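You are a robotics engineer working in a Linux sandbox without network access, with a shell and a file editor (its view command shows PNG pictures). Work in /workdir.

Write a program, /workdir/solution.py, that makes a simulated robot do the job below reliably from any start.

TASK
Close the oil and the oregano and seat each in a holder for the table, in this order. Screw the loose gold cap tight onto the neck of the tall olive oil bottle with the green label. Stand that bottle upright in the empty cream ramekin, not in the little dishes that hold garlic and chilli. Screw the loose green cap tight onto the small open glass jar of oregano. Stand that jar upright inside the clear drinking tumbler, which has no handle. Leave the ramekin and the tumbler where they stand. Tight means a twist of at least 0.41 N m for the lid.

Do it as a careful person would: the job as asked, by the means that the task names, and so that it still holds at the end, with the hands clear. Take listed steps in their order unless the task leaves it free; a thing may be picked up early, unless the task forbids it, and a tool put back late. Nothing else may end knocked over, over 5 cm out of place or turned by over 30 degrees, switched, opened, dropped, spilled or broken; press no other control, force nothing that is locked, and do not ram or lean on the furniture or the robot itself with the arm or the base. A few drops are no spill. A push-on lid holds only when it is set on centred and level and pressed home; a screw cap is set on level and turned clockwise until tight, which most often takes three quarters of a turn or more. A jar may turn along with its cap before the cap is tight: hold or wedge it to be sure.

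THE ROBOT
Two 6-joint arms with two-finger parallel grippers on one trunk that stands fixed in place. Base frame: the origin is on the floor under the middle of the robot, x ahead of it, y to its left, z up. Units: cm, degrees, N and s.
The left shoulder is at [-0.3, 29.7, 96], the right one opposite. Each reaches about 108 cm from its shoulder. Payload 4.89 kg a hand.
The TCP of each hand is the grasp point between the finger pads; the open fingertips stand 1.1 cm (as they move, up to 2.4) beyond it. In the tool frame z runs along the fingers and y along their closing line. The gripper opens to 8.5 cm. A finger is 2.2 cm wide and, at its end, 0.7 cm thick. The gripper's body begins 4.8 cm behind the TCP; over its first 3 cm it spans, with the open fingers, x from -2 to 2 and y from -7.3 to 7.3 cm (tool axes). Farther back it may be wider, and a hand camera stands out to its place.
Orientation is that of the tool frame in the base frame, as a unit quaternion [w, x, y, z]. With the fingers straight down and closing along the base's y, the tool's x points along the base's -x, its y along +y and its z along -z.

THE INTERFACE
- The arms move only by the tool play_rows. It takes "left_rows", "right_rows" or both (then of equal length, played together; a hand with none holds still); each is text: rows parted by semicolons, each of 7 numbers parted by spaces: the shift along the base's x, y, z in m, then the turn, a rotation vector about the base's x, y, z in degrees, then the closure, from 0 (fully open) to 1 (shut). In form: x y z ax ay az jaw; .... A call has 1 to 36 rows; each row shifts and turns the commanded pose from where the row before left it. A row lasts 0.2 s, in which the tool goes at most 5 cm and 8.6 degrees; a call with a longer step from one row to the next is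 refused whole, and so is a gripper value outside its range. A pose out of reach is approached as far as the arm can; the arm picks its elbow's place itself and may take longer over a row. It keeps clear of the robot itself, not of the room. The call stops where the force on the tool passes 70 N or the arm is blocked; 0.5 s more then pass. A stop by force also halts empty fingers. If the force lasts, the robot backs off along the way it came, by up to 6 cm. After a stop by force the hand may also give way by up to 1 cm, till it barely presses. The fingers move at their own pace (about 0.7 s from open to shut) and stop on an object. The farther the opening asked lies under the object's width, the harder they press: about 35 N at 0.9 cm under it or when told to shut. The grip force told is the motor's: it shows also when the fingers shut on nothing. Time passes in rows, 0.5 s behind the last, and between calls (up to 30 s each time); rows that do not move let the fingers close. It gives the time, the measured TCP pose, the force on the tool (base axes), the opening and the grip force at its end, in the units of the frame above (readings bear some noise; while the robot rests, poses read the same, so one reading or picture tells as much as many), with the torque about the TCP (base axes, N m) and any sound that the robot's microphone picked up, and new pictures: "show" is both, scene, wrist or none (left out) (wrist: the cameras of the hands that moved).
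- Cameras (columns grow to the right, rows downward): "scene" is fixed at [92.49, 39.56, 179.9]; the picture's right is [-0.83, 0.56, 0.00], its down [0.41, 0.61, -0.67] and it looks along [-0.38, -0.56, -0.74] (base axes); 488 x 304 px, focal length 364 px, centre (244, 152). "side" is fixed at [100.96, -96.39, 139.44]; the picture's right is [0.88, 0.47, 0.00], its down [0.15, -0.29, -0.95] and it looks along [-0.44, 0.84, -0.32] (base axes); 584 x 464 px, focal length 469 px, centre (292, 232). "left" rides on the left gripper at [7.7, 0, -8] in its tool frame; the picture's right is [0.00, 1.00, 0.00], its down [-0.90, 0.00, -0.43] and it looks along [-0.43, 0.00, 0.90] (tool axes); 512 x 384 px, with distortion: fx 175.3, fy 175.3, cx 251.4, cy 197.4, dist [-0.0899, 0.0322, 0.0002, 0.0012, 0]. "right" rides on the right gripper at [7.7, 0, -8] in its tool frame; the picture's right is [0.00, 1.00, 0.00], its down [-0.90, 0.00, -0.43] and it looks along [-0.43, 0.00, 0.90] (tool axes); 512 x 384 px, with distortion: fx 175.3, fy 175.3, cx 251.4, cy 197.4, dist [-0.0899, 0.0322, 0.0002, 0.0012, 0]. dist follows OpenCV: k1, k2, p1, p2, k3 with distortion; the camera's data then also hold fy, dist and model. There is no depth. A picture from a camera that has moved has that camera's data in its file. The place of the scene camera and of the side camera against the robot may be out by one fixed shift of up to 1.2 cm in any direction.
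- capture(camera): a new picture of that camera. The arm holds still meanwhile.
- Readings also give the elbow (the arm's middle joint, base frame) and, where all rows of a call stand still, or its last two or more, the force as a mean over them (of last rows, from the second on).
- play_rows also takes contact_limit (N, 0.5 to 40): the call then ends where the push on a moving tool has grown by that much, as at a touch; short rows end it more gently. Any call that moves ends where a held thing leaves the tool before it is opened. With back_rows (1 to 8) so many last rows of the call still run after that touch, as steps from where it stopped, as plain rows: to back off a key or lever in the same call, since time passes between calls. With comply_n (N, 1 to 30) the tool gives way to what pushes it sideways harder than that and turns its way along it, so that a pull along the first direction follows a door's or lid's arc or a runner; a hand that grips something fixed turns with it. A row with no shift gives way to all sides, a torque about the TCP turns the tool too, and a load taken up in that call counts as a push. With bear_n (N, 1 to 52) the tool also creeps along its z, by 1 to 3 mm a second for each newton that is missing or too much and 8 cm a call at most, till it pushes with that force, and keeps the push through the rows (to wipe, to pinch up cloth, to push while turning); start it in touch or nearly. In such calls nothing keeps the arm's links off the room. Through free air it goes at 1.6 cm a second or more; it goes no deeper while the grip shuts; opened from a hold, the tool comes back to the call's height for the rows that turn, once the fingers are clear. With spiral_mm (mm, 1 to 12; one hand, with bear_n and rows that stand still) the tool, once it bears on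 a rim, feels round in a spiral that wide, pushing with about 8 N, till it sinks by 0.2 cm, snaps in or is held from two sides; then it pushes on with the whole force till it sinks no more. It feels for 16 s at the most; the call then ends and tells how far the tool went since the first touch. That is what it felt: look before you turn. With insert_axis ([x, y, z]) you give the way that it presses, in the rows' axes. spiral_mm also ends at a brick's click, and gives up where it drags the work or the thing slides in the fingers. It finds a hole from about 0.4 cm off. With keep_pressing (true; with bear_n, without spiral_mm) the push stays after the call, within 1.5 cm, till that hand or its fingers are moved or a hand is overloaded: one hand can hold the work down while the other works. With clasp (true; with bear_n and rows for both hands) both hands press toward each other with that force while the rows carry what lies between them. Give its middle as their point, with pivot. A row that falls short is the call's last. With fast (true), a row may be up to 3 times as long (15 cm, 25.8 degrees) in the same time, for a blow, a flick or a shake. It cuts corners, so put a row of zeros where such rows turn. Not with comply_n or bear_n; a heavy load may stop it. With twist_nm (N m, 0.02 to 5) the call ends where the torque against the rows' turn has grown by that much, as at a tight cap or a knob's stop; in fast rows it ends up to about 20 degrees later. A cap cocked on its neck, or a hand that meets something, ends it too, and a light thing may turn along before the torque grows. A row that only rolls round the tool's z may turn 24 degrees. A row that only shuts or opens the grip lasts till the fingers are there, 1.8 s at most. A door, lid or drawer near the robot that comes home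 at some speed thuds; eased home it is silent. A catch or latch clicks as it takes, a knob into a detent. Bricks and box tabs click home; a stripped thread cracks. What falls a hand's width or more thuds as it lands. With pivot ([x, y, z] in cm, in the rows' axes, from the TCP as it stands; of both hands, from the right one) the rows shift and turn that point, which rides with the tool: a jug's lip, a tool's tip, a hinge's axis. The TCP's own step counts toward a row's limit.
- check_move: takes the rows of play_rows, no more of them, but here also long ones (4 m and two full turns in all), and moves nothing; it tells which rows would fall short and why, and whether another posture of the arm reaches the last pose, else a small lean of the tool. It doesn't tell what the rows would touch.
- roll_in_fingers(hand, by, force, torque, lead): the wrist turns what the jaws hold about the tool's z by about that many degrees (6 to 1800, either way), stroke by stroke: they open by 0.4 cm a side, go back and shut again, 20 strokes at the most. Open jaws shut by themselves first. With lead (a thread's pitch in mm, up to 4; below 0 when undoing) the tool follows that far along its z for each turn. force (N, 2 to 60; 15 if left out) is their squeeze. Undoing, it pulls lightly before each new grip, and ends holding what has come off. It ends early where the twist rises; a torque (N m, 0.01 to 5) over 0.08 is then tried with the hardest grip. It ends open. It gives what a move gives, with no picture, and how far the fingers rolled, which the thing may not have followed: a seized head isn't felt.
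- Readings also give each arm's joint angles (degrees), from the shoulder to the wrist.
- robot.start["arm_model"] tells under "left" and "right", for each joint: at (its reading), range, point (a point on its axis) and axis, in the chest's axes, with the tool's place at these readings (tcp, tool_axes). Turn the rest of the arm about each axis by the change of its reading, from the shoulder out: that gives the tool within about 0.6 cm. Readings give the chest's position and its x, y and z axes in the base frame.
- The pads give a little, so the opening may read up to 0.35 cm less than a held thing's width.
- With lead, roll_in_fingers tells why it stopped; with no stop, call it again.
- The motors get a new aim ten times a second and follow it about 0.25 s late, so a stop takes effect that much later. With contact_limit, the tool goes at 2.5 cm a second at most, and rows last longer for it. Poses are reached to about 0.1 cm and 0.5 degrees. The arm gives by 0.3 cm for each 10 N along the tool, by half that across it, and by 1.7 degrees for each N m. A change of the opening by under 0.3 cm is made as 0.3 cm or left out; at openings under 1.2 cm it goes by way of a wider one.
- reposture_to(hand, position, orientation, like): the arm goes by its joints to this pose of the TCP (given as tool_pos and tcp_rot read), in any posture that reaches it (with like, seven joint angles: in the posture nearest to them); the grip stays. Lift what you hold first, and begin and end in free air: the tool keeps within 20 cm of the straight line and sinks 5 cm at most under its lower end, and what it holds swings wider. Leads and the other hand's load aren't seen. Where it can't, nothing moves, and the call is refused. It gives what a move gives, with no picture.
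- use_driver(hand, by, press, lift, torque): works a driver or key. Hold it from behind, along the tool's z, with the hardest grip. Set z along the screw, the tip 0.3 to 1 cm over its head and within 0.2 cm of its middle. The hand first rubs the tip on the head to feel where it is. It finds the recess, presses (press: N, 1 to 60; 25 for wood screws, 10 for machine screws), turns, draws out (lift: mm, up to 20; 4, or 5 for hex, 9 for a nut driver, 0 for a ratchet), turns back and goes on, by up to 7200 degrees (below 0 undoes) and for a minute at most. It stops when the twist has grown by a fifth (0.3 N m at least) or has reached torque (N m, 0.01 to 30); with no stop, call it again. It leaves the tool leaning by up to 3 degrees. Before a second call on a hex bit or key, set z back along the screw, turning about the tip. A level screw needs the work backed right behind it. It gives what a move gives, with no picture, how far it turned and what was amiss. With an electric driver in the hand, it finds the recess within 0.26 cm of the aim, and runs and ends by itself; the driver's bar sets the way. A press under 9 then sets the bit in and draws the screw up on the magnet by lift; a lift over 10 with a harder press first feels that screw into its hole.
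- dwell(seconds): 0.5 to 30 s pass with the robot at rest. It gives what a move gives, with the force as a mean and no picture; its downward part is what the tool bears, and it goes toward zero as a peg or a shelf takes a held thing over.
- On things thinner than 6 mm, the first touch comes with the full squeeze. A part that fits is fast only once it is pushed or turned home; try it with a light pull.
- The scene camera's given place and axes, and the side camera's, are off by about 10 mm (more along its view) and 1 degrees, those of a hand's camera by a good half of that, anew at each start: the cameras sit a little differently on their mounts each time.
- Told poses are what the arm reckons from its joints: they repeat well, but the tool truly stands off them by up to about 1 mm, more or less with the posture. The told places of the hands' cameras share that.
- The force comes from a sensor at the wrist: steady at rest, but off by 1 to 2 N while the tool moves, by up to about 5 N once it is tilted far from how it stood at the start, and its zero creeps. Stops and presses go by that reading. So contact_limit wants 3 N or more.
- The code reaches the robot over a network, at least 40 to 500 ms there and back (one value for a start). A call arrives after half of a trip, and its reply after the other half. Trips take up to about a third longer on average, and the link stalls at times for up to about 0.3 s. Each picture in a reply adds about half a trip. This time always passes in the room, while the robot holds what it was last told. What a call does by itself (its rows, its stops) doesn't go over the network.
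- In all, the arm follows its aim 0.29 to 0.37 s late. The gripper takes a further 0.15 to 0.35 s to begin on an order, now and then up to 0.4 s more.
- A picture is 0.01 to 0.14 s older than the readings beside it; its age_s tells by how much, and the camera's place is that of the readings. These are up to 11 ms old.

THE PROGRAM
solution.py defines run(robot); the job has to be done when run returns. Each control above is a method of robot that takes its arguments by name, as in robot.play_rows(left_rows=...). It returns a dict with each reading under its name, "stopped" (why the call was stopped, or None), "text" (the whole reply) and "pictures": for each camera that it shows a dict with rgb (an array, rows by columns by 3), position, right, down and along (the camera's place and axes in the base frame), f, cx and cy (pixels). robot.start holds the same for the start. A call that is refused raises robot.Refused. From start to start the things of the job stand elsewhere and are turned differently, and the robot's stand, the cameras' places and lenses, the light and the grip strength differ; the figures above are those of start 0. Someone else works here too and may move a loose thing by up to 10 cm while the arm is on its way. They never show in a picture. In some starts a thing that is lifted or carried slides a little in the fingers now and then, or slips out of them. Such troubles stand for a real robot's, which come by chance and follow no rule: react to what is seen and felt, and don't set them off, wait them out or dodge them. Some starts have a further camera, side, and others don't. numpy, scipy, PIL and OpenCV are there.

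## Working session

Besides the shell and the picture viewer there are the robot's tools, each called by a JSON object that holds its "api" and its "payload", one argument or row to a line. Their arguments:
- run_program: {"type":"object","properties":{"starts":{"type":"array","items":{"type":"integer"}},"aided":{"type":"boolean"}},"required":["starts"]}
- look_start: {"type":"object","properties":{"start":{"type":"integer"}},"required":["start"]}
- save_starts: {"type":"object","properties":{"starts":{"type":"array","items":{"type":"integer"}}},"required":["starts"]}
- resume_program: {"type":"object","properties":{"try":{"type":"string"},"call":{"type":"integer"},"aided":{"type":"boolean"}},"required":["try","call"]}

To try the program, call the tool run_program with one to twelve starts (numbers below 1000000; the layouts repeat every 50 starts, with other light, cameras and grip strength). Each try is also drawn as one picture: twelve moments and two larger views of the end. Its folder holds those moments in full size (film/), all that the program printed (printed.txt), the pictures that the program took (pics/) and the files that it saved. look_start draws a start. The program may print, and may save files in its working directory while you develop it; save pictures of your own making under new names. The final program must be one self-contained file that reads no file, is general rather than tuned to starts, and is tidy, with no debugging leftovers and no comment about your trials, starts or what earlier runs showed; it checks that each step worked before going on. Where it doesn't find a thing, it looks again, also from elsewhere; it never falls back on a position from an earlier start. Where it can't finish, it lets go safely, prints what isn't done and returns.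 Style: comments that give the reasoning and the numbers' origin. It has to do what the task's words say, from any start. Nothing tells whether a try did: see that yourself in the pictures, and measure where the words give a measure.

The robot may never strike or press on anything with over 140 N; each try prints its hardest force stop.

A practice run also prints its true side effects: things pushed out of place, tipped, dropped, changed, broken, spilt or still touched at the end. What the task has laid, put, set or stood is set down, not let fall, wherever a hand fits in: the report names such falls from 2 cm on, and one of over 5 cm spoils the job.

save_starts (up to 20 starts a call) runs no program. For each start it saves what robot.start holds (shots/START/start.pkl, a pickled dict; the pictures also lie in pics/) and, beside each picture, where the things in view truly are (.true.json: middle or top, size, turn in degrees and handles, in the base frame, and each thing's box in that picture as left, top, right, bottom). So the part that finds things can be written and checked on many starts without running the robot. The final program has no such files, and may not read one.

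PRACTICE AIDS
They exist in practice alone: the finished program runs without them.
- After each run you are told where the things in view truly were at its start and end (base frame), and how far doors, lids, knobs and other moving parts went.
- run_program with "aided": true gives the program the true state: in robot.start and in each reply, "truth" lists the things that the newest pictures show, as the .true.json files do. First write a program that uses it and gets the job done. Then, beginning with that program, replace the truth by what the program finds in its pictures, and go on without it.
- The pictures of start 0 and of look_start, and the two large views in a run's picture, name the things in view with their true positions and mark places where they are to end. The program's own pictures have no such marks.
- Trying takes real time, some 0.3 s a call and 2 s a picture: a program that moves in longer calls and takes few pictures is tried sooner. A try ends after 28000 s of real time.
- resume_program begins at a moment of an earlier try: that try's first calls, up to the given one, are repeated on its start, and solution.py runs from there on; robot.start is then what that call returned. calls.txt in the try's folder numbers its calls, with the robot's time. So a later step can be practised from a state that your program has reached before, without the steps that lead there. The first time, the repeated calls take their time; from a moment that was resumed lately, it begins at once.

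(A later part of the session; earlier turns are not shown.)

```bash
cd /workdir && cut -c1-260 runs/012_start0/log.txt | head -120
```

```text
 > survey (call 0)
  35.7     candidates bottle survey 0.70 0.70 [77.7  6.2] | 0.28 0.28 [76.4  3.9] err [0.34 0.06 0.  ] tilt 0.0/0 yaw 0
  35.7     candidates tumbler survey 0.64 0.64 [ 78.5 -51.6] | 0.27 0.27 [64.5 14.2] err [-0.02 -0.16  0.  ] tilt 0.0/0
  35.7     candidates ramekin survey 0.71 0.71 [64.8 12.5] | 0.27 0.67 [ 89.7 -45.3] err [0.   0.02 0.  ] tilt 0.0/0
  35.7     candidates green cap survey 0.81 0.81 [ 65.  -15.3] | 0.27 0.41 [86.4 61. ] err [ 0.   -0.28  0.  ] tilt 0.0/0
  35.7     candidates gold cap survey 0.45 0.67 [63.1 -0.1] | 0.28 0.28 [85.1 51.6] err [ 0.06 -0.08  0.  ] tilt 0.0/0 (old)
  35.7     candidates jar survey 0.61 0.61 [ 72.5 -11.2] | 0.23 0.23 [83.3  3.9] err [ 0.12 -0.16  0.  ] tilt 0.0/0
  57.0     candidates gold cap [12, 13] 0.65 0.84 [63.1 -0.2] | 0.10 0.30 [ 74.9 -10.9] err [ 0.13 -0.17  0.  ] tilt 0.0/0
  61.8 > take bottle [ 75.3 -22.   91.4] (call 25)
  72.0     candidates bottle [14, 15] 0.79 0.79 [77.3  5.7] | 0.44 0.44 [79.7  6.6] err [-0.06 -0.44  0.  ] tilt 0.0/0 yaw 5
  75.6     confirm bottle [14, 15, 16] score 0.78 True [77.34  5.78 91.4 ] err [-0.06 -0.32  0.  ] tilt 0.0/0 yaw 5  
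  90.2     shut_on bottle  [77.34  5.79 91.4 ] err [-0.06 -0.21  0.  ] tilt 0.0/0 yaw 4 gap 6.32 
  90.2 > set_down bottle (call 37)
 114.1     carry bottle  [ 75.38 -22.11  92.28] err [-0.15 -0.15 -0.02] tilt 0.3/0 yaw 5 gap 6.32 F [-1.3, -2.4, -7.3] T [-0.05, -0.2, 0.38]
 119.8   call 42 play_rows STOP stopped in row 6 (left hand): the force on the tool changed by as much as was asked; the commanded pose now li
 119.8     lower bottle 0.04046451360007097 [ 75.48 -22.11  91.44] err [-0.12 -0.13  0.04] tilt 0.4/1 yaw 5 gap 6.32 F [-0.2, -2.1, -4.3] T [-0.08, -0.22, 0.3]
 119.8 > release bottle (call 42)
 124.9 > take gold cap [ 75.48 -22.11 120.2 ] (call 44)
 140.3     candidates gold cap [17, 18] 0.63 0.82 [63.1 -0.2] | 0.28 0.47 [ 74.8 -10.9] err [ 0.12 -0.2   0.  ] tilt 0.0/0
 144.0     confirm gold cap [17, 18, 19] score 0.84 True [63.12 -0.16 91.4 ] err [ 0.12 -0.16  0.  ] tilt 0.0/0  
 157.6     shut_on gold cap  [63.11 -0.15 91.4 ] err [ 0.11 -0.05  0.  ] tilt 0.0/0 gap 3.24 
 175.5     carry gold cap  [ 58.02 -26.48  92.33] err [ 0.03 -0.07 -0.07] tilt 0.4/0 gap 3.24 F [-0.3, 0.0, -0.9] T [0.01, -0.06, -0.02]
 177.7   call 60 play_rows STOP stopped in row 6 (right hand): the force on the tool changed by as much as was asked; the commanded pose now l
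 177.7     lower gold cap -0.059527282963301786 [ 58.08 -26.51  91.34] err [ 0.08 -0.11 -0.06] tilt 0.2/0 gap 3.24 F [0.0, -0.4, 0.4] T [0.1, -0.04, 0.0]
 177.7 > take bottle (call 60)
 187.8     candidates bottle [20, 21] 0.72 0.72 [ 75.4 -21.8] | 0.47 0.47 [ 76.6 -23.7] err [-0.25  0.13  0.  ] tilt 0.0/0 yaw 2
 191.2     confirm bottle [20, 21, 22] score 0.70 True [ 75.43 -21.95  91.4 ] err [-0.17 -0.05  0.  ] tilt 0.0/0 yaw 1  
 204.9     shut_on bottle  [ 75.42 -21.97  91.4 ] err [-0.18 -0.07  0.  ] tilt 0.0/0 yaw 1 gap 6.20 
 204.9 > seat gold cap bottle (call 72)
 212.4     carry gold cap  [ 75.38 -22.05 124.16] err [ 0.18 -0.04 -0.74] tilt 0.4/4 gap 3.20 F [-0.4, -0.2, -1.3] T [0.03, -0.1, -0.02]
 212.4     aim [23] mouth score 0.69 gold cap err [ 0.18 -0.04 -0.18] tilt 0.4/4 bottle err [ 0.06 -0.13  0.  ] tilt 0.1/0 yaw 1
 221.0   call 77 play_rows STOP stopped in row 24 (right hand): the force on the tool changed by as much as was asked; the commanded pose now 
 221.0     lower gold cap -0.24192509348186775 [ 75.61 -22.01 118.66] err [ 0.12 -0.11 -0.24] tilt 0.4/0 gap 3.20 F [0.2, -0.1, 0.4] T [0.1, 0.06, 0.0]
 221.0     insert gold cap  [ 75.61 -22.01 118.66] err [ 0.12 -0.11 -0.24] tilt 0.4/0 gap 3.20 F [0.2, -0.1, 0.4] T [0.1, 0.06, 0.0]
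 223.2 > tighten gold cap bottle (call 78)
 231.9 > roll 720 0.55 (call 82)
 261.0   call 83 roll_in_fingers STOP the twist at the wrist rose to the torque asked for
 261.0   call 83 roll_in_fingers ['fingers rolled: 243.0', 'strokes: 4']
 261.0     rolled (243.0, True)
 265.3   call 85 play_rows STOP stopped in row 6 (right hand): the force on the tool changed by as much as was asked; the commanded pose now l
 269.5 > stand bottle ramekin (call 87)
 273.0 > set_down bottle (call 88)
 289.8   !! moved gold cap [75.6, -21.9, 120.5] -> [61.7, 0.7, 120.5] tilt 0 calls 89 90
 289.8     carry bottle  [61.74  0.58 92.32] err [ 0.1  -0.05  0.02] tilt 0.3/0 yaw 1 gap 6.16 F [0.1, -3.1, -7.2] T [-0.05, -0.24, 0.4]
 293.6   call 92 play_rows STOP stopped in row 6 (left hand): the force on the tool changed by as much as was asked; the commanded pose now li
 293.6     lower bottle 0.020891072172474878 [61.79  0.46 91.42] err [ 0.04 -0.11  0.02] tilt 0.2/0 yaw 1 gap 6.16 F [0.5, -3.0, -4.6] T [-0.03, -0.13, 0.3]
 293.6 > release bottle (call 92)
 305.9     candidates ramekin [24, 25] 0.79 0.79 [64.6 12.3] | 0.39 0.39 [62.5 12.9] err [-0.19 -0.19  0.  ] tilt 0.0/0
 305.9 > take bottle [64.61 12.31 92.2 ] (call 98)
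 317.6     candidates bottle [26, 27] 0.65 0.65 [61.8  0.3] | 0.42 0.42 [58.5  0.3] err [ 0.1  -0.19  0.  ] tilt 0.0/0 yaw 3
 322.0     confirm bottle [26, 27, 28] score 0.63 True [61.84  0.31 91.4 ] err [ 0.14 -0.19  0.  ] tilt 0.0/0 yaw 4  
 334.1     shut_on bottle  [61.85  0.33 91.4 ] err [ 0.15 -0.17  0.  ] tilt 0.0/0 yaw 4 gap 2.68 
 336.9   !! moved gold cap [61.7, 0.5, 119.6] -> [61.7, 0.6, 126.0] tilt 0 calls 109 110
 339.5   !! moved gold cap [61.7, 0.6, 126.0] -> [64.4, 12.5, 126.1] tilt 0 calls 110 111
 339.5     carry bottle  [64.57 12.23 97.96] err [ 0.2  -0.15 -0.04] tilt 0.1/0 yaw 3 gap 2.68 F [0.4, -3.3, -6.7] T [-0.01, -0.15, 0.47]
 342.6   !! moved gold cap [64.4, 12.5, 126.1] -> [64.5, 12.5, 123.7] tilt 0 calls 111 112
 342.6   call 112 play_rows STOP stopped in row 11 (left hand): the force on the tool changed by as much as was asked; the commanded pose now l
 342.6     lower bottle 3.3685380476371165 [64.69 12.31 95.57] err [ 0.21 -0.21 -0.03] tilt 0.1/0 yaw 3 gap 2.68 F [0.4, -1.7, -7.1] T [-0.04, -0.19, 0.24]
 362.8   !! moved gold cap [64.5, 12.5, 123.7] -> [65.1, 12.3, 120.4] tilt 1 calls 112 113
 362.8   call 113 play_rows ['the left tool went since the first touch: [0.61, -0.16, 0.01]']
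 362.8     insert bottle  [65.15 12.22 92.21] err [ 0.31 -0.15  0.01] tilt 0.3/1 yaw 3 gap 2.68 F [-0.5, -0.8, 0.5] T [0.17, -0.02, 0.28]
 362.8 > release bottle 0.8 (call 113)
 368.8 > check_stands bottle ramekin (call 115)
 376.0     confirm bottle [29, 30] score 0.63 True [64.75 12.33 92.2 ] err [ 0.05 -0.07  0.  ] tilt 0.0/0 yaw 3  
 376.0     confirm ramekin [29, 30] score 0.40 True [64.57 12.31 91.4 ] err [-0.13 -0.09  0.  ] tilt 0.0/0  
 376.0 > take green cap [ 72.52 -11.16 101.4 ] (call 119)
 391.2     candidates green cap [31, 32] 0.84 0.84 [ 65.  -15.2] | 0.03 0.43 [ 78.8 -11.1] err [ 0.03 -0.19  0.  ] tilt 0.0/0
 395.1     confirm green cap [31, 32, 33] score 0.86 True [ 65.03 -15.19  91.4 ] err [ 0.03 -0.19  0.  ] tilt 0.0/0  
 407.7     shut_on green cap  [ 65.02 -15.17  91.4 ] err [ 0.02 -0.07  0.  ] tilt 0.0/1 gap 3.93 
 415.5     carry green cap  [ 68.93 -20.47  92.3 ] err [ 0.03 -0.17 -0.  ] tilt 0.1/1 gap 3.93 F [-0.4, 0.9, -0.7] T [-0.13, -0.05, -0.01]
 417.7   call 134 play_rows STOP stopped in row 6 (right hand): the force on the tool changed by as much as was asked; the commanded pose now l
 417.7     lower green cap -0.01999822941569107 [ 68.94 -20.46  91.38] err [ 0.04 -0.16 -0.02] tilt 0.1/1 gap 3.93 F [-0.9, 0.7, 1.0] T [-0.1, -0.13, 0.01]
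 417.7 > take jar (call 134)
 427.6     candidates jar [34, 35] 0.59 0.59 [ 72.6 -11.3] | 0.34 0.34 [ 68.9 -20.2] err [ 0.15 -0.35  0.  ] tilt 0.0/0
 431.2     confirm jar [34, 35, 36] score 0.53 True [ 72.49 -11.37  91.4 ] err [ 0.09 -0.37  0.  ] tilt 0.0/0  
 445.3     shut_on jar  [ 72.49 -11.35  91.4 ] err [ 0.09 -0.15  0.  ] tilt 0.0/0 gap 4.24 
 445.3 > seat green cap jar (call 146)
 452.7     carry green cap  [ 72.45 -11.29 105.43] err [ 0.05 -0.09 -0.07] tilt 0.3/1 gap 3.93 F [-0.8, -0.2, -0.4] T [0.04, -0.13, -0.01]
 452.7     aim [37] mouth score 0.32 green cap err [ 0.05 -0.09 -0.07] tilt 0.3/1 jar err [ 0.09 -0.15 -0.  ] tilt 0.1/0
 461.1   call 151 play_rows STOP stopped in row 22 (right hand): the force on the tool changed by as much as was asked; the commanded pose now 
 461.1     lower green cap -0.5794954930489666 [ 72.45 -11.32  99.72] err [ 0.15 -0.12 -0.58] tilt 0.3/2 gap 3.87 F [-1.0, 1.3, 1.1] T [-0.13, -0.01, 0.01]
 464.2 PRINT Trouble in screwing the green cap onto the jar: the green cap stopped -0.6 cm over its seat at the jar.
 464.2 > let_go (call 152)
 464.2 > set_down green cap (call 152)
 468.2     carry green cap  [ 77.84 -17.49  93.31] err [ 0.15 -0.19 -0.59] tilt 0.1/2 gap 3.87 F [0.0, 0.2, -0.3] T [-0.02, 0.0, 0.01]
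 471.5   call 154 play_rows STOP stopped in row 10 (right hand): the force on the tool changed by as much as was asked; the commanded pose now 
 471.5     lower green cap -0.23999822941568993 [ 77.81 -17.51  91.16] err [ 0.12 -0.21 -1.14] tilt 0.1/3 gap 3.87 F [-0.2, 0.7, 0.6] T [-0.11, -0.08, 0.0]
 471.5 > release green cap (call 154)
 484.0   call 158 play_rows STOP stopped in row 3 (left hand): the force on the tool changed by as much as was asked; the commanded pose now li
 484.0     lower jar 0.01999999999999602 [ 72.51 -11.37  91.42] err [ 0.11 -0.17  0.02] tilt 0.0/1 gap 4.24 F [1.6, -1.7, -0.3] T [-0.09, -0.27, 0.22]
 484.0 > release jar (call 158)
 495.2 > survey (call 161)
 536.6     candidates tumbler survey 0.66 0.66 [ 78.6 -51.7] | 0.28 0.28 [ 85.4 -43. ] err [ 0.1  -0.34  0.  ] tilt 0.0/0
 536.6     candidates green cap survey 0.64 0.64 [ 77.2 -17.2] | 0.19 0.41 [86.7 61.4] err [-0.06 -0.24  0.  ] tilt 0.0/0 (old)
 536.6     candidates jar survey 0.56 0.56 [ 72.8 -11.2] | 0.31 0.31 [ 71.1 -13.1] err [0.28 0.   0.  ] tilt 0.0/0
 536.6 > take green cap [ 72.78 -11.2  101.4 ] (call 182)
 550.9     candidates green cap [50, 51] 0.87 0.87 [ 77.3 -17.3] | 0.06 0.46 [ 90.4 -11.1] err [ 0.03 -0.27  0.  ] tilt 0.0/0
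 554.7     confirm green cap [50, 51, 52] score 0.87 True [ 77.37 -17.27  91.4 ] err [ 0.07 -0.27  0.  ] tilt 0.0/0  
 562.6     shut_on green cap  [ 77.38 -17.27  91.4 ] err [ 0.08 -0.27  0.  ] tilt 0.0/0 gap 3.87 
 567.1     carry green cap  [ 77.35 -17.24  92.35] err [ 0.16 -0.24 -0.05] tilt 0.1/0 gap 3.87 F [-0.1, 0.2, -0.7] T [-0.02, -0.03, -0.01]
 569.5   call 194 play_rows STOP stopped in row 6 (right hand): the force on the tool changed by as much as was asked; the commanded pose now l
 569.5     lower green cap -0.010015448381992087 [ 77.35 -17.23  91.39] err [ 0.15 -0.23 -0.01] tilt 0.1/0 gap 3.87 F [-0.6, -0.3, 0.7] T [0.06, -0.09, 0.0]
 569.5 > take jar (call 194)
 578.9     candidates jar [53, 54] 0.50 0.50 [ 72.6 -11.5] | 0.31 0.31 [ 76.6 -13.3] err [ 0.06 -0.27  0.  ] tilt 0.0/0
 582.4     confirm jar [53, 54, 55] score 0.45 True [ 72.58 -11.55  91.4 ] err [ 0.08 -0.35  0.  ] tilt 0.0/0  
 597.5     shut_on jar  [ 72.58 -11.55  91.4 ] err [ 0.08 -0.15  0.  ] tilt 0.0/1 gap 4.24 
 597.5 > seat green cap jar (call 207)
 604.1     carry green cap  [ 72.58 -11.61 105.29] err [ 0.17 -0.1  -0.51] tilt 0.2/0 gap 3.87 F [-0.8, -0.5, -1.6] T [0.08, -0.13, 0.0]
 604.1     aim [56] mouth score 0.66 green cap err [ 0.17 -0.1   0.15] tilt 0.2/0 jar err [ 0.73 -0.47  0.  ] tilt 0.0/1
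 612.9   call 213 play_rows STOP stopped in row 16 (right hand): the force on the tool changed by as much as was asked; the commanded pose now 
 612.9     lower green cap 1.379914805201821 [ 73.23 -11.85 101.68] err [ 0.13 -0.16  0.18] tilt 0.5/0 gap 3.87 F [-0.6, -0.4, 1.2] T [0.05, -0.1, 0.0]
 630.8   call 214 play_rows ['the right tool went since the first touch: [0.93, -0.05, 0.0]']
 633.5 PRINT Trouble in screwing the green cap onto the jar: the green cap stopped 1.3 cm over its seat at the jar.
 633.5 > let_go (call 215)
 633.5 > set_down green cap (call 215)
 637.5     carry green cap  [ 77.59 -19.05  93.31] err [ 0.19 -0.15  0.21] tilt 0.1/0 gap 3.87 F [-1.4, 0.0, 0.1] T [-0.01, -0.21, -0.01]
 640.3   call 217 play_rows STOP stopped in row 9 (right hand): the force on the tool changed by as much as was asked; the commanded pose now l
 640.3     lower green cap 0.3699787994085426 [ 77.59 -19.04  91.77] err [ 0.19 -0.14  0.17] tilt 0.1/0 gap 3.87 F [-0.7, 0.5, -0.2] T [-0.05, -0.14, 0.01]
 640.3 > release green cap (call 217)
 652.4   call 221 play_rows STOP stopped in row 3 (left hand): the force on the tool changed by as much as was asked; the commanded pose now li
```

View /workdir/runs/012_start0/film.png

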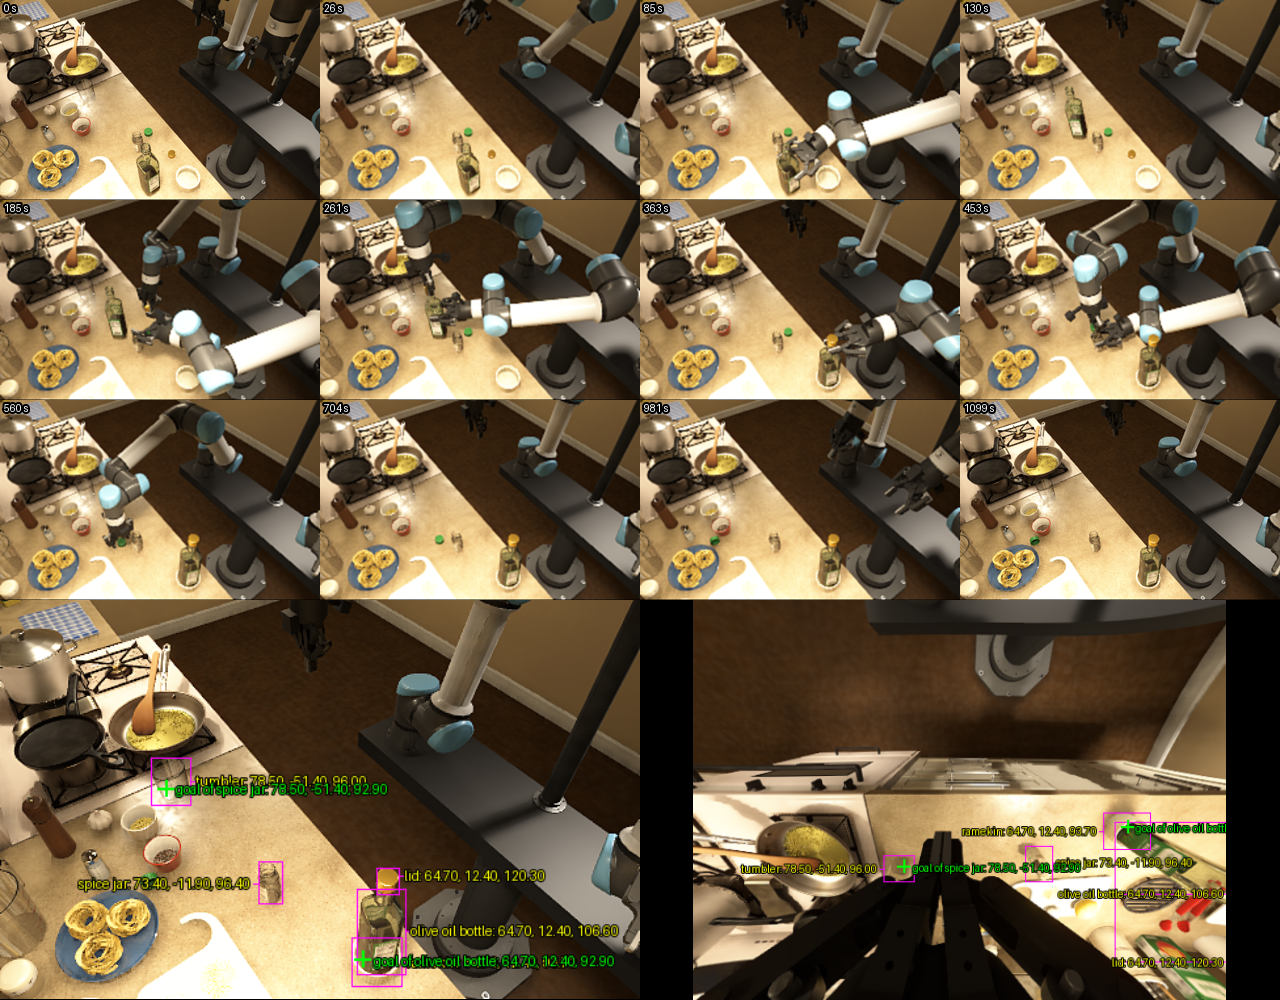

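```bash
cd /workdir && cut -c1-200 runs/012_start0/log.txt | sed -n 121,175p | grep -v "candidates\|STOP stopped in row .* the force"; echo; grep "lower\|carry\|aim\|insert\|shut_on\|rolled (" runs/012_start1/log.txt | cut -c1-200
```

```text
 652.4     lower jar 0.003083909577128452 [ 73.25 -11.86  91.4 ] err [ 0.73 -0.46  0.  ] tilt 0.2/1 gap 4.24 F [1.8, -2.0, -0.2] T [-0.05, -0.26, 0.26]
 652.4 > release jar (call 221)
 663.5 > survey (call 224)
 704.4 > take green cap [ 72.72 -11.44 101.4 ] (call 245)
 722.1     confirm green cap [69, 70, 71] score 0.86 True [ 77.37 -19.15  91.4 ] err [-0.03 -0.25  0.  ] tilt 0.0/0  
 736.2     shut_on green cap  [ 77.38 -19.15  91.4 ] err [-0.02 -0.25  0.  ] tilt 0.0/0 gap 3.83 
 740.8     carry green cap  [ 77.39 -19.13  92.3 ] err [ 0.09 -0.23 -0.3 ] tilt 0.1/0 gap 3.83 F [-0.8, -0.1, -0.6] T [0.02, -0.13, -0.02]
 743.1     lower green cap -0.19000240421894432 [ 77.39 -19.13  91.21] err [ 0.09 -0.33 -0.59] tilt 0.1/0 gap 3.83 F [-0.6, 0.4, 0.7] T [-0.03, -0.1, -0.01]
 743.1 > take jar (call 260)
 755.7     confirm jar [72, 73, 74] score 0.50 True [ 72.59 -11.63  91.4 ] err [ 0.09 -0.33  0.  ] tilt 0.0/0  
 767.3     shut_on jar  [ 72.59 -11.61  91.4 ] err [ 0.09 -0.21  0.  ] tilt 0.0/0 gap 4.24 
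 767.3 > seat green cap jar (call 271)
 774.8     carry green cap  [ 72.6  -11.51 105.36] err [ 0.2  -0.11 -0.54] tilt 0.1/0 gap 3.83 F [-0.8, 0.0, 0.4] T [0.02, -0.13, -0.03]
 774.8     aim [75] mouth score 0.74 green cap err [ 0.2  -0.11 -0.54] tilt 0.1/0 jar err [ 0.89 -0.51  0.  ] tilt 0.2/0
 782.2     lower green cap 0.5299165706698403 [ 73.39 -11.87 100.83] err [ 0.19 -0.17 -0.57] tilt 0.1/0 gap 3.83 F [-1.4, -0.8, 1.4] T [0.12, -0.22, -0.01]
 782.2     insert green cap  [ 73.39 -11.87 100.83] err [ 0.19 -0.17 -0.57] tilt 0.1/0 gap 3.83 F [-1.4, -0.8, 1.4] T [0.12, -0.22, -0.01]
 784.4 > tighten green cap jar (call 277)
 795.6 > roll 720 0.55 (call 282)
 809.6   call 283 roll_in_fingers STOP the twist at the wrist rose to the torque asked for
 809.6   call 283 roll_in_fingers ['fingers rolled: 12.0', 'strokes: 2']
 809.6     rolled (12.0, True)
 809.6 > roll -102.0 0.8250000000000001 (call 283)
 834.7   call 284 roll_in_fingers ['fingers rolled: -102.0', 'strokes: 2']
 834.7     rolled (102.0, False)
 837.5 PRINT Trouble in screwing the green cap onto the jar: the green cap has fallen off.
 837.5 > let_go (call 285)
 844.7     lower jar 0.1057069056278408 [ 72.84 -12.12  91.51] err [ 0.91 -0.43 -0.09] tilt 0.3/17 gap 4.12 F [2.0, -2.9, -0.3] T [-0.07, -0.28, 0.37]
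 844.7 > release jar (call 287)
 855.4 > survey (call 290)
 907.2 PRINT Trouble in screwing the green cap onto the jar: there is no free way for the right hand.
 907.2 > let_go (call 313)
 914.5 > survey (call 314)
 966.2 PRINT Trouble in screwing the green cap onto the jar: there is no free way for the right hand.
 966.2 > let_go (call 337)
 973.4 > survey (call 338)
1032.9 PRINT Trouble in screwing the green cap onto the jar: there is no free way for the right hand.
1032.9 > let_go (call 365)

  57.7     shut_on bottle  [72.84 -0.89 91.4 ] err [0.04 0.01 0.  ] tilt 0.0/0 yaw 4 gap 6.16 
  66.9     carry bottle  [ 73.56 -17.53  92.22] err [ 0.04 -0.02  0.02] tilt 0.3/0 yaw 4 gap 6.16 F [0.7, -2.2, -6.0] T [0.12, 0.03, 0.15]
  71.4     lower bottle 7.09225133448399e-05 [ 73.61 -17.6   91.4 ] err [0.   0.04 0.  ] tilt 0.1/0 yaw 4 gap 6.16 F [0.7, -2.4, -3.4] T [0.13, -0.06, 0.15]
 102.9     shut_on gold cap  [62.99  5.14 91.4 ] err [-0.01  0.14  0.  ] tilt 0.0/0 gap 3.20 
 120.7     carry gold cap  [ 57.84 -24.99  92.28] err [ 0.04  0.12 -0.02] tilt 0.5/0 gap 3.20 F [0.5, 0.6, 0.4] T [-0.08, 0.06, 0.02]
 122.4     lower gold cap 0.011315832074856758 [ 57.85 -24.98  91.41] err [0.05 0.12 0.01] tilt 0.3/0 gap 3.20 F [0.6, 0.5, 0.8] T [0.0, 0.06, 0.04]
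 144.0     shut_on bottle  [ 73.53 -17.48  91.4 ] err [-0.07  0.02  0.  ] tilt 0.0/0 yaw 2 gap 6.16 
 150.6     carry gold cap  [ 73.62 -17.46 124.17] err [ 0.02  0.14 -0.03] tilt 0.2/0 gap 3.20 F [0.3, 0.5, 0.2] T [-0.07, 0.02, 0.0]
 150.6     aim [21] mouth score 0.66 gold cap err [ 0.02  0.14 -0.03] tilt 0.2/0 bottle err [0.04 0.03 0.  ] tilt 0.1/0 yaw 2
 154.9     lower gold cap 1.3100124406246323 [ 73.61 -17.52 120.21] err [0.11 0.08 0.01] tilt 0.0/0 gap 3.20 F [0.1, 0.3, 1.3] T [-0.03, -0.04, 0.02]
 160.2     insert gold cap  [ 73.68 -17.42 118.86] err [ 0.08  0.08 -0.04] tilt 0.1/0 gap 3.20 F [0.1, 0.7, 0.9] T [-0.06, 0.05, 0.04]
 197.9     rolled (252.0, True)
 225.8     carry bottle  [60.16 15.56 92.33] err [0.01 0.02 0.03] tilt 0.2/0 yaw 2 gap 6.16 F [1.1, -2.2, -5.4] T [0.15, 0.13, 0.23]
 227.6     lower bottle -0.029511838983111716 [60.26 15.56 91.37] err [ 0.01  0.03 -0.03] tilt 0.2/0 yaw 2 gap 6.16 F [0.5, -1.3, -3.2] T [0.17, 0.21, 0.12]
 257.8     shut_on bottle  [60.1  15.52 91.4 ] err [-0.1   0.02  0.  ] tilt 0.0/0 yaw -4 gap 2.68 
 262.4     carry bottle  [69.72 23.16 97.84] err [-0.12  0.08 -0.06] tilt 0.2/0 yaw -4 gap 2.68 F [0.9, -1.7, -4.7] T [0.12, 0.3, 0.2]
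 267.3     lower bottle -0.015804351939593175 [69.95 23.13 92.18] err [-0.12  0.06 -0.02] tilt 0.3/0 yaw -4 gap 2.68 F [1.3, -2.1, -2.3] T [0.07, 0.22, 0.18]
 267.3     insert bottle  [69.95 23.13 92.18] err [-0.12  0.06 -0.02] tilt 0.3/0 yaw -4 gap 2.68 F [1.3, -2.1, -2.3] T [0.07, 0.22, 0.18]
 304.4     shut_on green cap  [64.99 -9.89 91.4 ] err [-0.01  0.11  0.  ] tilt 0.0/0 gap 3.92 
 314.1     carry green cap  [67.02 -8.59 92.3 ] err [0.02 0.12 0.  ] tilt 0.3/1 gap 3.92 F [0.1, -0.5, 0.3] T [0.07, -0.02, 0.01]
 316.0     lower green cap -0.029986060221304456 [67.01 -8.58 91.37] err [ 0.01  0.12 -0.03] tilt 0.1/0 gap 3.92 F [0.6, -0.2, 1.4] T [0.06, 0.06, 0.03]
 339.4     shut_on jar  [ 65.1 -21.9  91.4] err [0.  0.1 0. ] tilt 0.0/0 gap 4.25 
 354.9     carry green cap  [ 65.18 -22.01 105.29] err [ 0.08  0.09 -0.01] tilt 0.3/0 gap 3.92 F [0.2, 0.2, 0.3] T [-0.03, 0.03, 0.01]
 354.9     aim [35] mouth score 0.51 green cap err [ 0.08  0.09 -0.01] tilt 0.3/0 jar err [-0.16  0.12 -0.  ] tilt 0.1/0
 361.8     lower green cap 1.130414498458336 [ 64.95 -21.84 101.43] err [0.06 0.06 0.03] tilt 0.5/1 gap 3.92 F [0.3, -0.3, 1.3] T [0.04, 0.05, 0.02]
 367.4     insert green cap  [ 65.15 -21.92 100.23] err [ 0.06  0.08 -0.07] tilt 0.4/0 gap 3.92 F [1.0, 0.5, 1.9] T [0.06, 0.03, 0.01]
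 396.4     rolled (240.0, True)
 442.1     shut_on jar  [ 65.15 -21.9   91.4 ] err [0.05 0.1  0.  ] tilt 0.0/0 gap 3.92 
 447.7     carry jar  [ 71.83 -34.32 102.45] err [ 0.03  0.08 -0.05] tilt 0.0/0 gap 3.92 F [-0.1, 0.1, -1.1] T [-0.02, -0.01, 0.01]
 457.2     lower jar -0.09000000000000341 [ 71.61 -34.56  92.61] err [0.11 0.04 0.01] tilt 0.0/0 gap 3.92 F [0.1, -0.3, 1.3] T [0.05, 0.04, 0.01]
 457.2     insert jar  [ 71.61 -34.56  92.61] err [0.11 0.04 0.01] tilt 0.0/0 gap 3.92 F [0.1, -0.3, 1.3] T [0.05, 0.04, 0.01]
```

```bash
cd /workdir && cut -c1-200 runs/012_start5/log.txt | grep -v "STOP stopped in row .* the force" | head -110
```

```text
 > survey (call 0)
  23.9     candidates bottle survey 0.75 0.75 [75.7 -7.4] | 0.43 0.43 [77.  -6.4] err [0.06 0.   0.  ] tilt 0.0/0 yaw -0
  23.9     candidates tumbler survey 0.69 0.69 [ 77.  -33.4] | 0.36 0.36 [71.5 24.2] err [ 0.04 -0.04  0.  ] tilt 0.0/0
  23.9     candidates ramekin survey 0.74 0.74 [72.9 24.3] | 0.27 0.67 [ 90.  -35.1] err [ 0.   -0.06  0.  ] tilt 0.0/0
  23.9     candidates green cap survey 0.82 0.82 [65. -5.] | 0.26 0.66 [63. 10.] err [0.04 0.   0.  ] tilt 0.0/0 (old)
  23.9     candidates gold cap survey 0.73 0.73 [63.1 10.1] | 0.24 0.24 [85.5 60.9] err [0.08 0.08 0.  ] tilt 0.0/0 (old)
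  23.9     candidates jar survey 0.53 0.53 [ 74.2 -23.8] | 0.28 0.28 [ 62.5 -54.8] err [ 0.14 -0.12  0.  ] tilt 0.0/0
  23.9 > take bottle [ 70.8 -13.   91.4] (call 20)
  43.7     candidates bottle [12, 13] 0.69 0.69 [75.6 -7.3] | 0.36 0.36 [ 77.6 -11.3] err [0.03 0.05 0.  ] tilt 0.0/0 yaw -0
  46.9     confirm bottle [12, 13, 14] score 0.69 True [75.63 -7.35 91.4 ] err [0.03 0.05 0.  ] tilt 0.0/0 yaw -1  
  59.0     shut_on bottle  [75.64 -7.34 91.4 ] err [0.04 0.06 0.  ] tilt 0.0/0 yaw -1 gap 6.12 
  59.0 > set_down bottle (call 33)
  64.4     carry bottle  [ 70.84 -13.06  92.33] err [-0.01  0.1   0.03] tilt 0.3/0 yaw -1 gap 6.12 F [0.9, -5.0, -2.8] T [0.4, 0.27, 0.54]
  67.5     lower bottle 0.030151766864776164 [ 70.85 -13.06  91.43] err [-0.01  0.02  0.03] tilt 0.2/0 yaw -1 gap 6.12 F [1.1, -5.0, 0.0] T [0.41, 0.27, 0.53]
  67.5 > release bottle (call 37)
  71.4 > take gold cap [ 70.85 -13.06 120.2 ] (call 39)
  84.0     candidates gold cap [15, 16] 0.85 0.85 [63.1 10. ] | 0.13 0.39 [51.1 -0.6] err [ 0.07 -0.03  0.  ] tilt 0.0/0
  86.6     confirm gold cap [15, 16, 17] score 0.88 True [63.07  9.97 91.4 ] err [ 0.07 -0.03  0.  ] tilt 0.0/0  
  97.0     shut_on gold cap  [63.04 10.   91.4 ] err [ 0.04 -0.    0.  ] tilt 0.0/0 gap 3.19 
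 111.1   call 54 play_rows STOP stopped in row 7 (right hand): the held thing left the tool; the commanded pose is now the measured one
 111.1 PRINT Trouble in screwing the gold cap onto the bottle: the right hand was stopped: stopped in row 7 (right hand): the held thing left the tool; the commanded pose is now the measured one.
 111.1 > let_go (call 54)
 114.6 > survey (call 55)
 144.6     candidates bottle survey 0.79 0.79 [ 70.9 -13.2] | 0.36 0.36 [74.3 -9. ] err [ 0.1  -0.06  0.  ] tilt 0.0/0 yaw -2
 144.6     candidates tumbler survey 0.67 0.67 [ 77.  -33.4] | 0.37 0.37 [ 74.6 -59.9] err [ 0.   -0.02  0.  ] tilt 0.0/0
 144.6     candidates ramekin survey 0.76 0.76 [72.8 24.4] | 0.28 0.68 [ 89.9 -34.9] err [-0.06 -0.04  0.  ] tilt 0.0/0
 144.6     candidates green cap survey 0.81 0.81 [65.1 -5. ] | 0.26 0.66 [62.   1.8] err [0.06 0.02 0.  ] tilt 0.0/0 (old)
 144.6     candidates gold cap survey 0.71 0.71 [62.   1.8] | 0.31 0.31 [95.1 22.8] err [0.06 0.06 0.  ] tilt 0.0/0 (old)
 144.6     candidates jar survey 0.55 0.55 [ 74.2 -23.8] | 0.33 0.33 [74.8 -9.9] err [ 0.12 -0.1   0.  ] tilt 0.0/0
 144.6 > take gold cap [ 70.9  -13.16 120.2 ] (call 76)
 163.8     candidates gold cap [30, 31] 0.85 0.85 [62.   1.6] | 0.30 0.30 [ 49.9 -11.9] err [ 0.11 -0.05  0.  ] tilt 0.0/0
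 165.8     confirm gold cap [30, 31, 32] score 0.87 True [61.99  1.65 91.4 ] err [ 0.09 -0.05  0.  ] tilt 0.0/0  
 177.2     shut_on gold cap  [62.02  1.63 91.4 ] err [0.02 0.03 0.  ] tilt 0.0/0 gap 3.24 
 191.6     carry gold cap  [ 58.02 -18.97  92.34] err [ 0.02  0.03 -0.06] tilt 0.0/0 gap 3.24 F [0.0, -0.5, 0.7] T [0.06, 0.05, 0.01]
 193.3     lower gold cap -0.03999999999999204 [ 58.02 -18.96  91.36] err [ 0.02  0.04 -0.04] tilt 0.0/0 gap 3.24 F [-0.2, -1.1, 1.6] T [0.14, -0.01, 0.03]
 193.3 > take bottle (call 92)
 201.0     candidates bottle [33, 34] 0.70 0.70 [ 70.8 -13.1] | 0.35 0.35 [62.3  0.1] err [0.01 0.03 0.  ] tilt 0.0/0 yaw 5
 203.1     confirm bottle [33, 34, 35] score 0.68 True [ 70.91 -13.09  91.4 ] err [0.11 0.01 0.  ] tilt 0.0/0 yaw 0  
 215.4     shut_on bottle  [ 70.9  -13.11  91.4 ] err [ 0.1  -0.01  0.  ] tilt 0.0/0 yaw 0 gap 6.29 
 215.4 > seat gold cap bottle (call 105)
 223.1     carry gold cap  [ 70.99 -13.1  124.23] err [ 0.09  0.   -0.07] tilt 0.1/0 gap 3.19 F [-1.1, -0.3, 1.2] T [0.03, -0.1, 0.03]
 223.1     aim [36] mouth score 0.67 gold cap err [ 0.09  0.   -0.07] tilt 0.1/0 bottle err [ 0.   -0.05  0.01] tilt 0.0/0 yaw -1
 228.7     lower gold cap 0.8296394522086814 [ 70.89 -13.16 119.74] err [ 0.19 -0.06 -0.46] tilt 0.1/1 gap 3.17 F [-0.5, -0.6, 2.3] T [0.09, -0.04, 0.05]
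 247.1   call 111 play_rows ['the right tool went since the first touch: [0.57, -0.06, 0.03]']
 247.1     insert gold cap  [ 71.49 -13.21 118.39] err [ 0.1  -0.01 -0.51] tilt 0.5/1 gap 3.19 F [-9.5, 1.0, 10.7] T [-0.08, 0.47, 0.0]
 249.7 > tighten gold cap bottle (call 112)
 257.4 > roll 720 0.55 (call 117)
 285.3   call 118 roll_in_fingers STOP the twist at the wrist rose to the torque asked for
 285.3   call 118 roll_in_fingers ['fingers rolled: 247.0', 'strokes: 4']
 285.3     rolled (247.0, True)
 291.9 > stand bottle ramekin (call 122)
 294.8 > set_down bottle (call 123)
 297.6 PRINT Trouble in standing the bottle in the ramekin: the left hand was stopped: stopped in row 1 (left hand): the force on the tool changed by as much as was asked; the commanded pose now lies 
 297.6 > let_go (call 125)
 300.1     lower bottle 0.989973716237742 [ 70.97 -12.83  92.39] err [ 0.07 -0.03  0.99] tilt 0.0/0 yaw -3 gap 6.12 F [-0.2, -2.0, 5.2] T [0.5, 0.43, 0.37]
 300.1 > release bottle (call 127)
 308.3 > survey (call 130)
 336.6     candidates bottle survey 0.77 0.77 [ 70.9 -12.8] | 0.33 0.33 [ 57.8 -52. ] err [-0.02 -0.02  0.  ] tilt 0.0/0 yaw -3
 336.6     candidates tumbler survey 0.63 0.63 [ 77.1 -33.5] | 0.46 0.46 [70.9 24.4] err [ 0.1  -0.08  0.  ] tilt 0.0/0
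 336.6     candidates ramekin survey 0.77 0.77 [72.9 24.4] | 0.25 0.65 [ 89.8 -35. ] err [-0.04 -0.02  0.  ] tilt 0.0/0
 336.6     candidates green cap survey 0.79 0.79 [65. -5.] | 0.17 0.36 [86.1 26.3] err [0.04 0.   0.  ] tilt 0.0/0 (old)
 336.6     candidates jar survey 0.53 0.53 [ 74.1 -23.8] | 0.25 0.25 [ 57.1 -50.7] err [-0.02 -0.1   0.  ] tilt 0.0/0
 336.6 > stand bottle ramekin (call 151)
 336.6 > take bottle (call 151)
 357.2     candidates bottle [49, 50] 0.67 0.67 [ 70.9 -12.7] | 0.30 0.30 [ 73.5 -18.2] err [0.01 0.09 0.  ] tilt 0.0/0 yaw 2
 360.1     confirm bottle [49, 50, 51] score 0.65 True [ 70.83 -12.71  91.4 ] err [-0.07  0.09  0.  ] tilt 0.0/0 yaw 2  
 372.3     shut_on bottle  [ 70.84 -12.68  91.4 ] err [-0.06  0.12  0.  ] tilt 0.0/0 yaw 2 gap 6.12 
 372.3 > set_down bottle (call 164)
 385.4   !! moved gold cap [70.9, -12.7, 120.4] -> [69.4, 12.5, 120.5] tilt 0 calls 165 166
 385.4     carry bottle  [69.35 12.5  92.35] err [-0.08  0.1  -0.05] tilt 0.2/0 yaw 3 gap 6.12 F [1.1, -4.1, -2.6] T [0.29, 0.34, 0.53]
 387.1     lower bottle 0.010018123393805922 [69.41 12.48 91.41] err [-0.11  0.08  0.01] tilt 0.1/0 yaw 3 gap 6.12 F [1.5, -4.0, -0.8] T [0.27, 0.35, 0.49]
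 387.1 > release bottle (call 167)
 396.7     candidates ramekin [52, 53] 0.75 0.75 [72.8 24.6] | 0.26 0.26 [77.9 13.8] err [-0.11  0.16  0.  ] tilt 0.0/0
 396.7 > take bottle [72.79 24.56 92.2 ] (call 173)
 405.5     candidates bottle [54, 55] 0.70 0.70 [69.4 12.5] | 0.39 0.39 [66.8 11.6] err [-0.1   0.11  0.  ] tilt 0.0/0 yaw 0
 408.5     confirm bottle [54, 55, 56] score 0.65 True [69.44 12.45 91.4 ] err [-0.06  0.05  0.  ] tilt 0.0/0 yaw -1  
 420.0     shut_on bottle  [69.43 12.42 91.4 ] err [-0.07  0.02  0.  ] tilt 0.0/0 yaw -1 gap 2.69 
 422.3   !! moved gold cap [69.5, 12.4, 119.6] -> [69.5, 12.4, 126.0] tilt 0 calls 186 187
 424.4   !! moved gold cap [69.5, 12.4, 126.0] -> [72.8, 24.5, 125.7] tilt 0 calls 187 188
 424.4     carry bottle  [72.74 24.47 97.85] err [0.07 0.01 0.35] tilt 0.2/0 yaw 2 gap 2.69 F [1.2, -3.7, -2.3] T [0.2, 0.44, 0.52]
 426.7   !! moved gold cap [72.8, 24.5, 125.7] -> [72.8, 24.5, 123.8] tilt 0 calls 188 189
 426.7     lower bottle 3.7008478436748646 [72.85 24.55 95.9 ] err [ 0.04 -0.03  0.3 ] tilt 0.1/0 yaw 2 gap 2.69 F [0.5, -3.9, 0.2] T [0.21, 0.46, 0.54]
 433.7   !! moved gold cap [72.8, 24.5, 123.8] -> [72.9, 24.3, 120.4] tilt 0 calls 189 190
 433.7   call 190 play_rows STOP stopped in row 3 (left hand): it sank and bears again, or is held from two sides; the commanded pose is now th
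 433.7   call 190 play_rows ['the left tool went since the first touch: [0.11, -0.15, -3.39]']
 433.7     insert bottle  [73.07 24.32 92.51] err [ 0.18 -0.05  0.31] tilt 0.4/0 yaw 2 gap 2.69 F [1.2, -3.0, -0.2] T [0.17, 0.43, 0.44]
 433.7 > release bottle 0.8 (call 190)
 437.8 > check_stands bottle ramekin (call 192)
 443.2     confirm bottle [57, 58] score 0.58 True [72.89 24.44 92.2 ] err [0.09 0.04 0.  ] tilt 0.0/0 yaw 6  
 443.2     confirm ramekin [57, 58] score 0.35 False [72.79 24.56 91.4 ] err [-0.11  0.16  0.  ] tilt 0.0/0  
 443.2 PRINT Trouble in standing the bottle in the ramekin: the bottle is not seen upright in the ramekin.
 443.2 > let_go (call 196)
 446.4 > check_stands bottle ramekin (call 197)
 452.0     confirm bottle [59, 60] score 0.57 True [72.87 24.46 92.2 ] err [0.07 0.06 0.  ] tilt 0.0/0 yaw 7  
 452.0     confirm ramekin [59, 60] score 0.33 False [72.79 24.56 91.4 ] err [-0.11  0.16  0.  ] tilt 0.0/0  
 452.0 > let_go (call 201)
 455.3 > survey (call 202)
 483.9     candidates bottle survey 0.59 0.59 [73.4 24.4] | 0.36 0.36 [ 63.7 -55.7] err [ 0.6  -0.04 -0.8 ] tilt 0.0/0 yaw 1
 483.9     candidates tumbler survey 0.68 0.68 [ 77.  -33.5] | 0.29 0.29 [ 64.7 -56.6] err [ 0.   -0.06  0.  ] tilt 0.0/0
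 483.9     candidates ramekin survey 0.28 0.68 [ 89.9 -35. ] | 0.19 0.59 [ 88.6 -23. ] err [ 16.96 -59.4    0.  ] tilt 0.0/0
 483.9     candidates green cap survey 0.83 0.83 [65.1 -5. ] | -0.01 0.32 [ 85.7 -50.7] err [0.1 0.  0. ] tilt 0.0/0 (old)
 483.9     candidates jar survey 0.53 0.53 [ 74.2 -23.8] | 0.27 0.27 [ 62.3 -54.6] err [ 0.14 -0.08  0.  ] tilt 0.0/0
 503.2     candidates ramekin [73, 74] 0.29 0.69 [ 89.7 -35. ] | 0.11 0.51 [ 88.8 -23. ] err [ 16.83 -59.43   0.  ] tilt 0.0/0
 513.7     candidates ramekin [75, 76, 77] 0.16 0.56 [ 89.8 -35. ] | 0.10 0.50 [ 88.4 -22.9] err [ 16.87 -59.45   0.  ] tilt 0.0/0
 520.2     candidates ramekin [78, 79] 0.33 0.73 [ 89.7 -35. ] | 0.19 0.19 [ 80.4 -22. ] err [ 16.85 -59.43   0.  ] tilt 0.0/0
 520.2 PRINT Trouble in standing the bottle in the ramekin: the ramekin is not where it was seen.
 520.2 > let_go (call 237)
 524.0 > survey (call 238)
 552.6     candidates bottle survey 0.61 0.61 [73.3 24.4] | 0.35 0.35 [ 63.2 -55.5] err [ 0.46  0.   -0.8 ] tilt 0.0/0 yaw 0
 552.6     candidates tumbler survey 0.66 0.66 [ 77.  -33.4] | 0.34 0.34 [ 64.3 -56.9] err [-0.02  0.    0.  ] tilt 0.0/0
```

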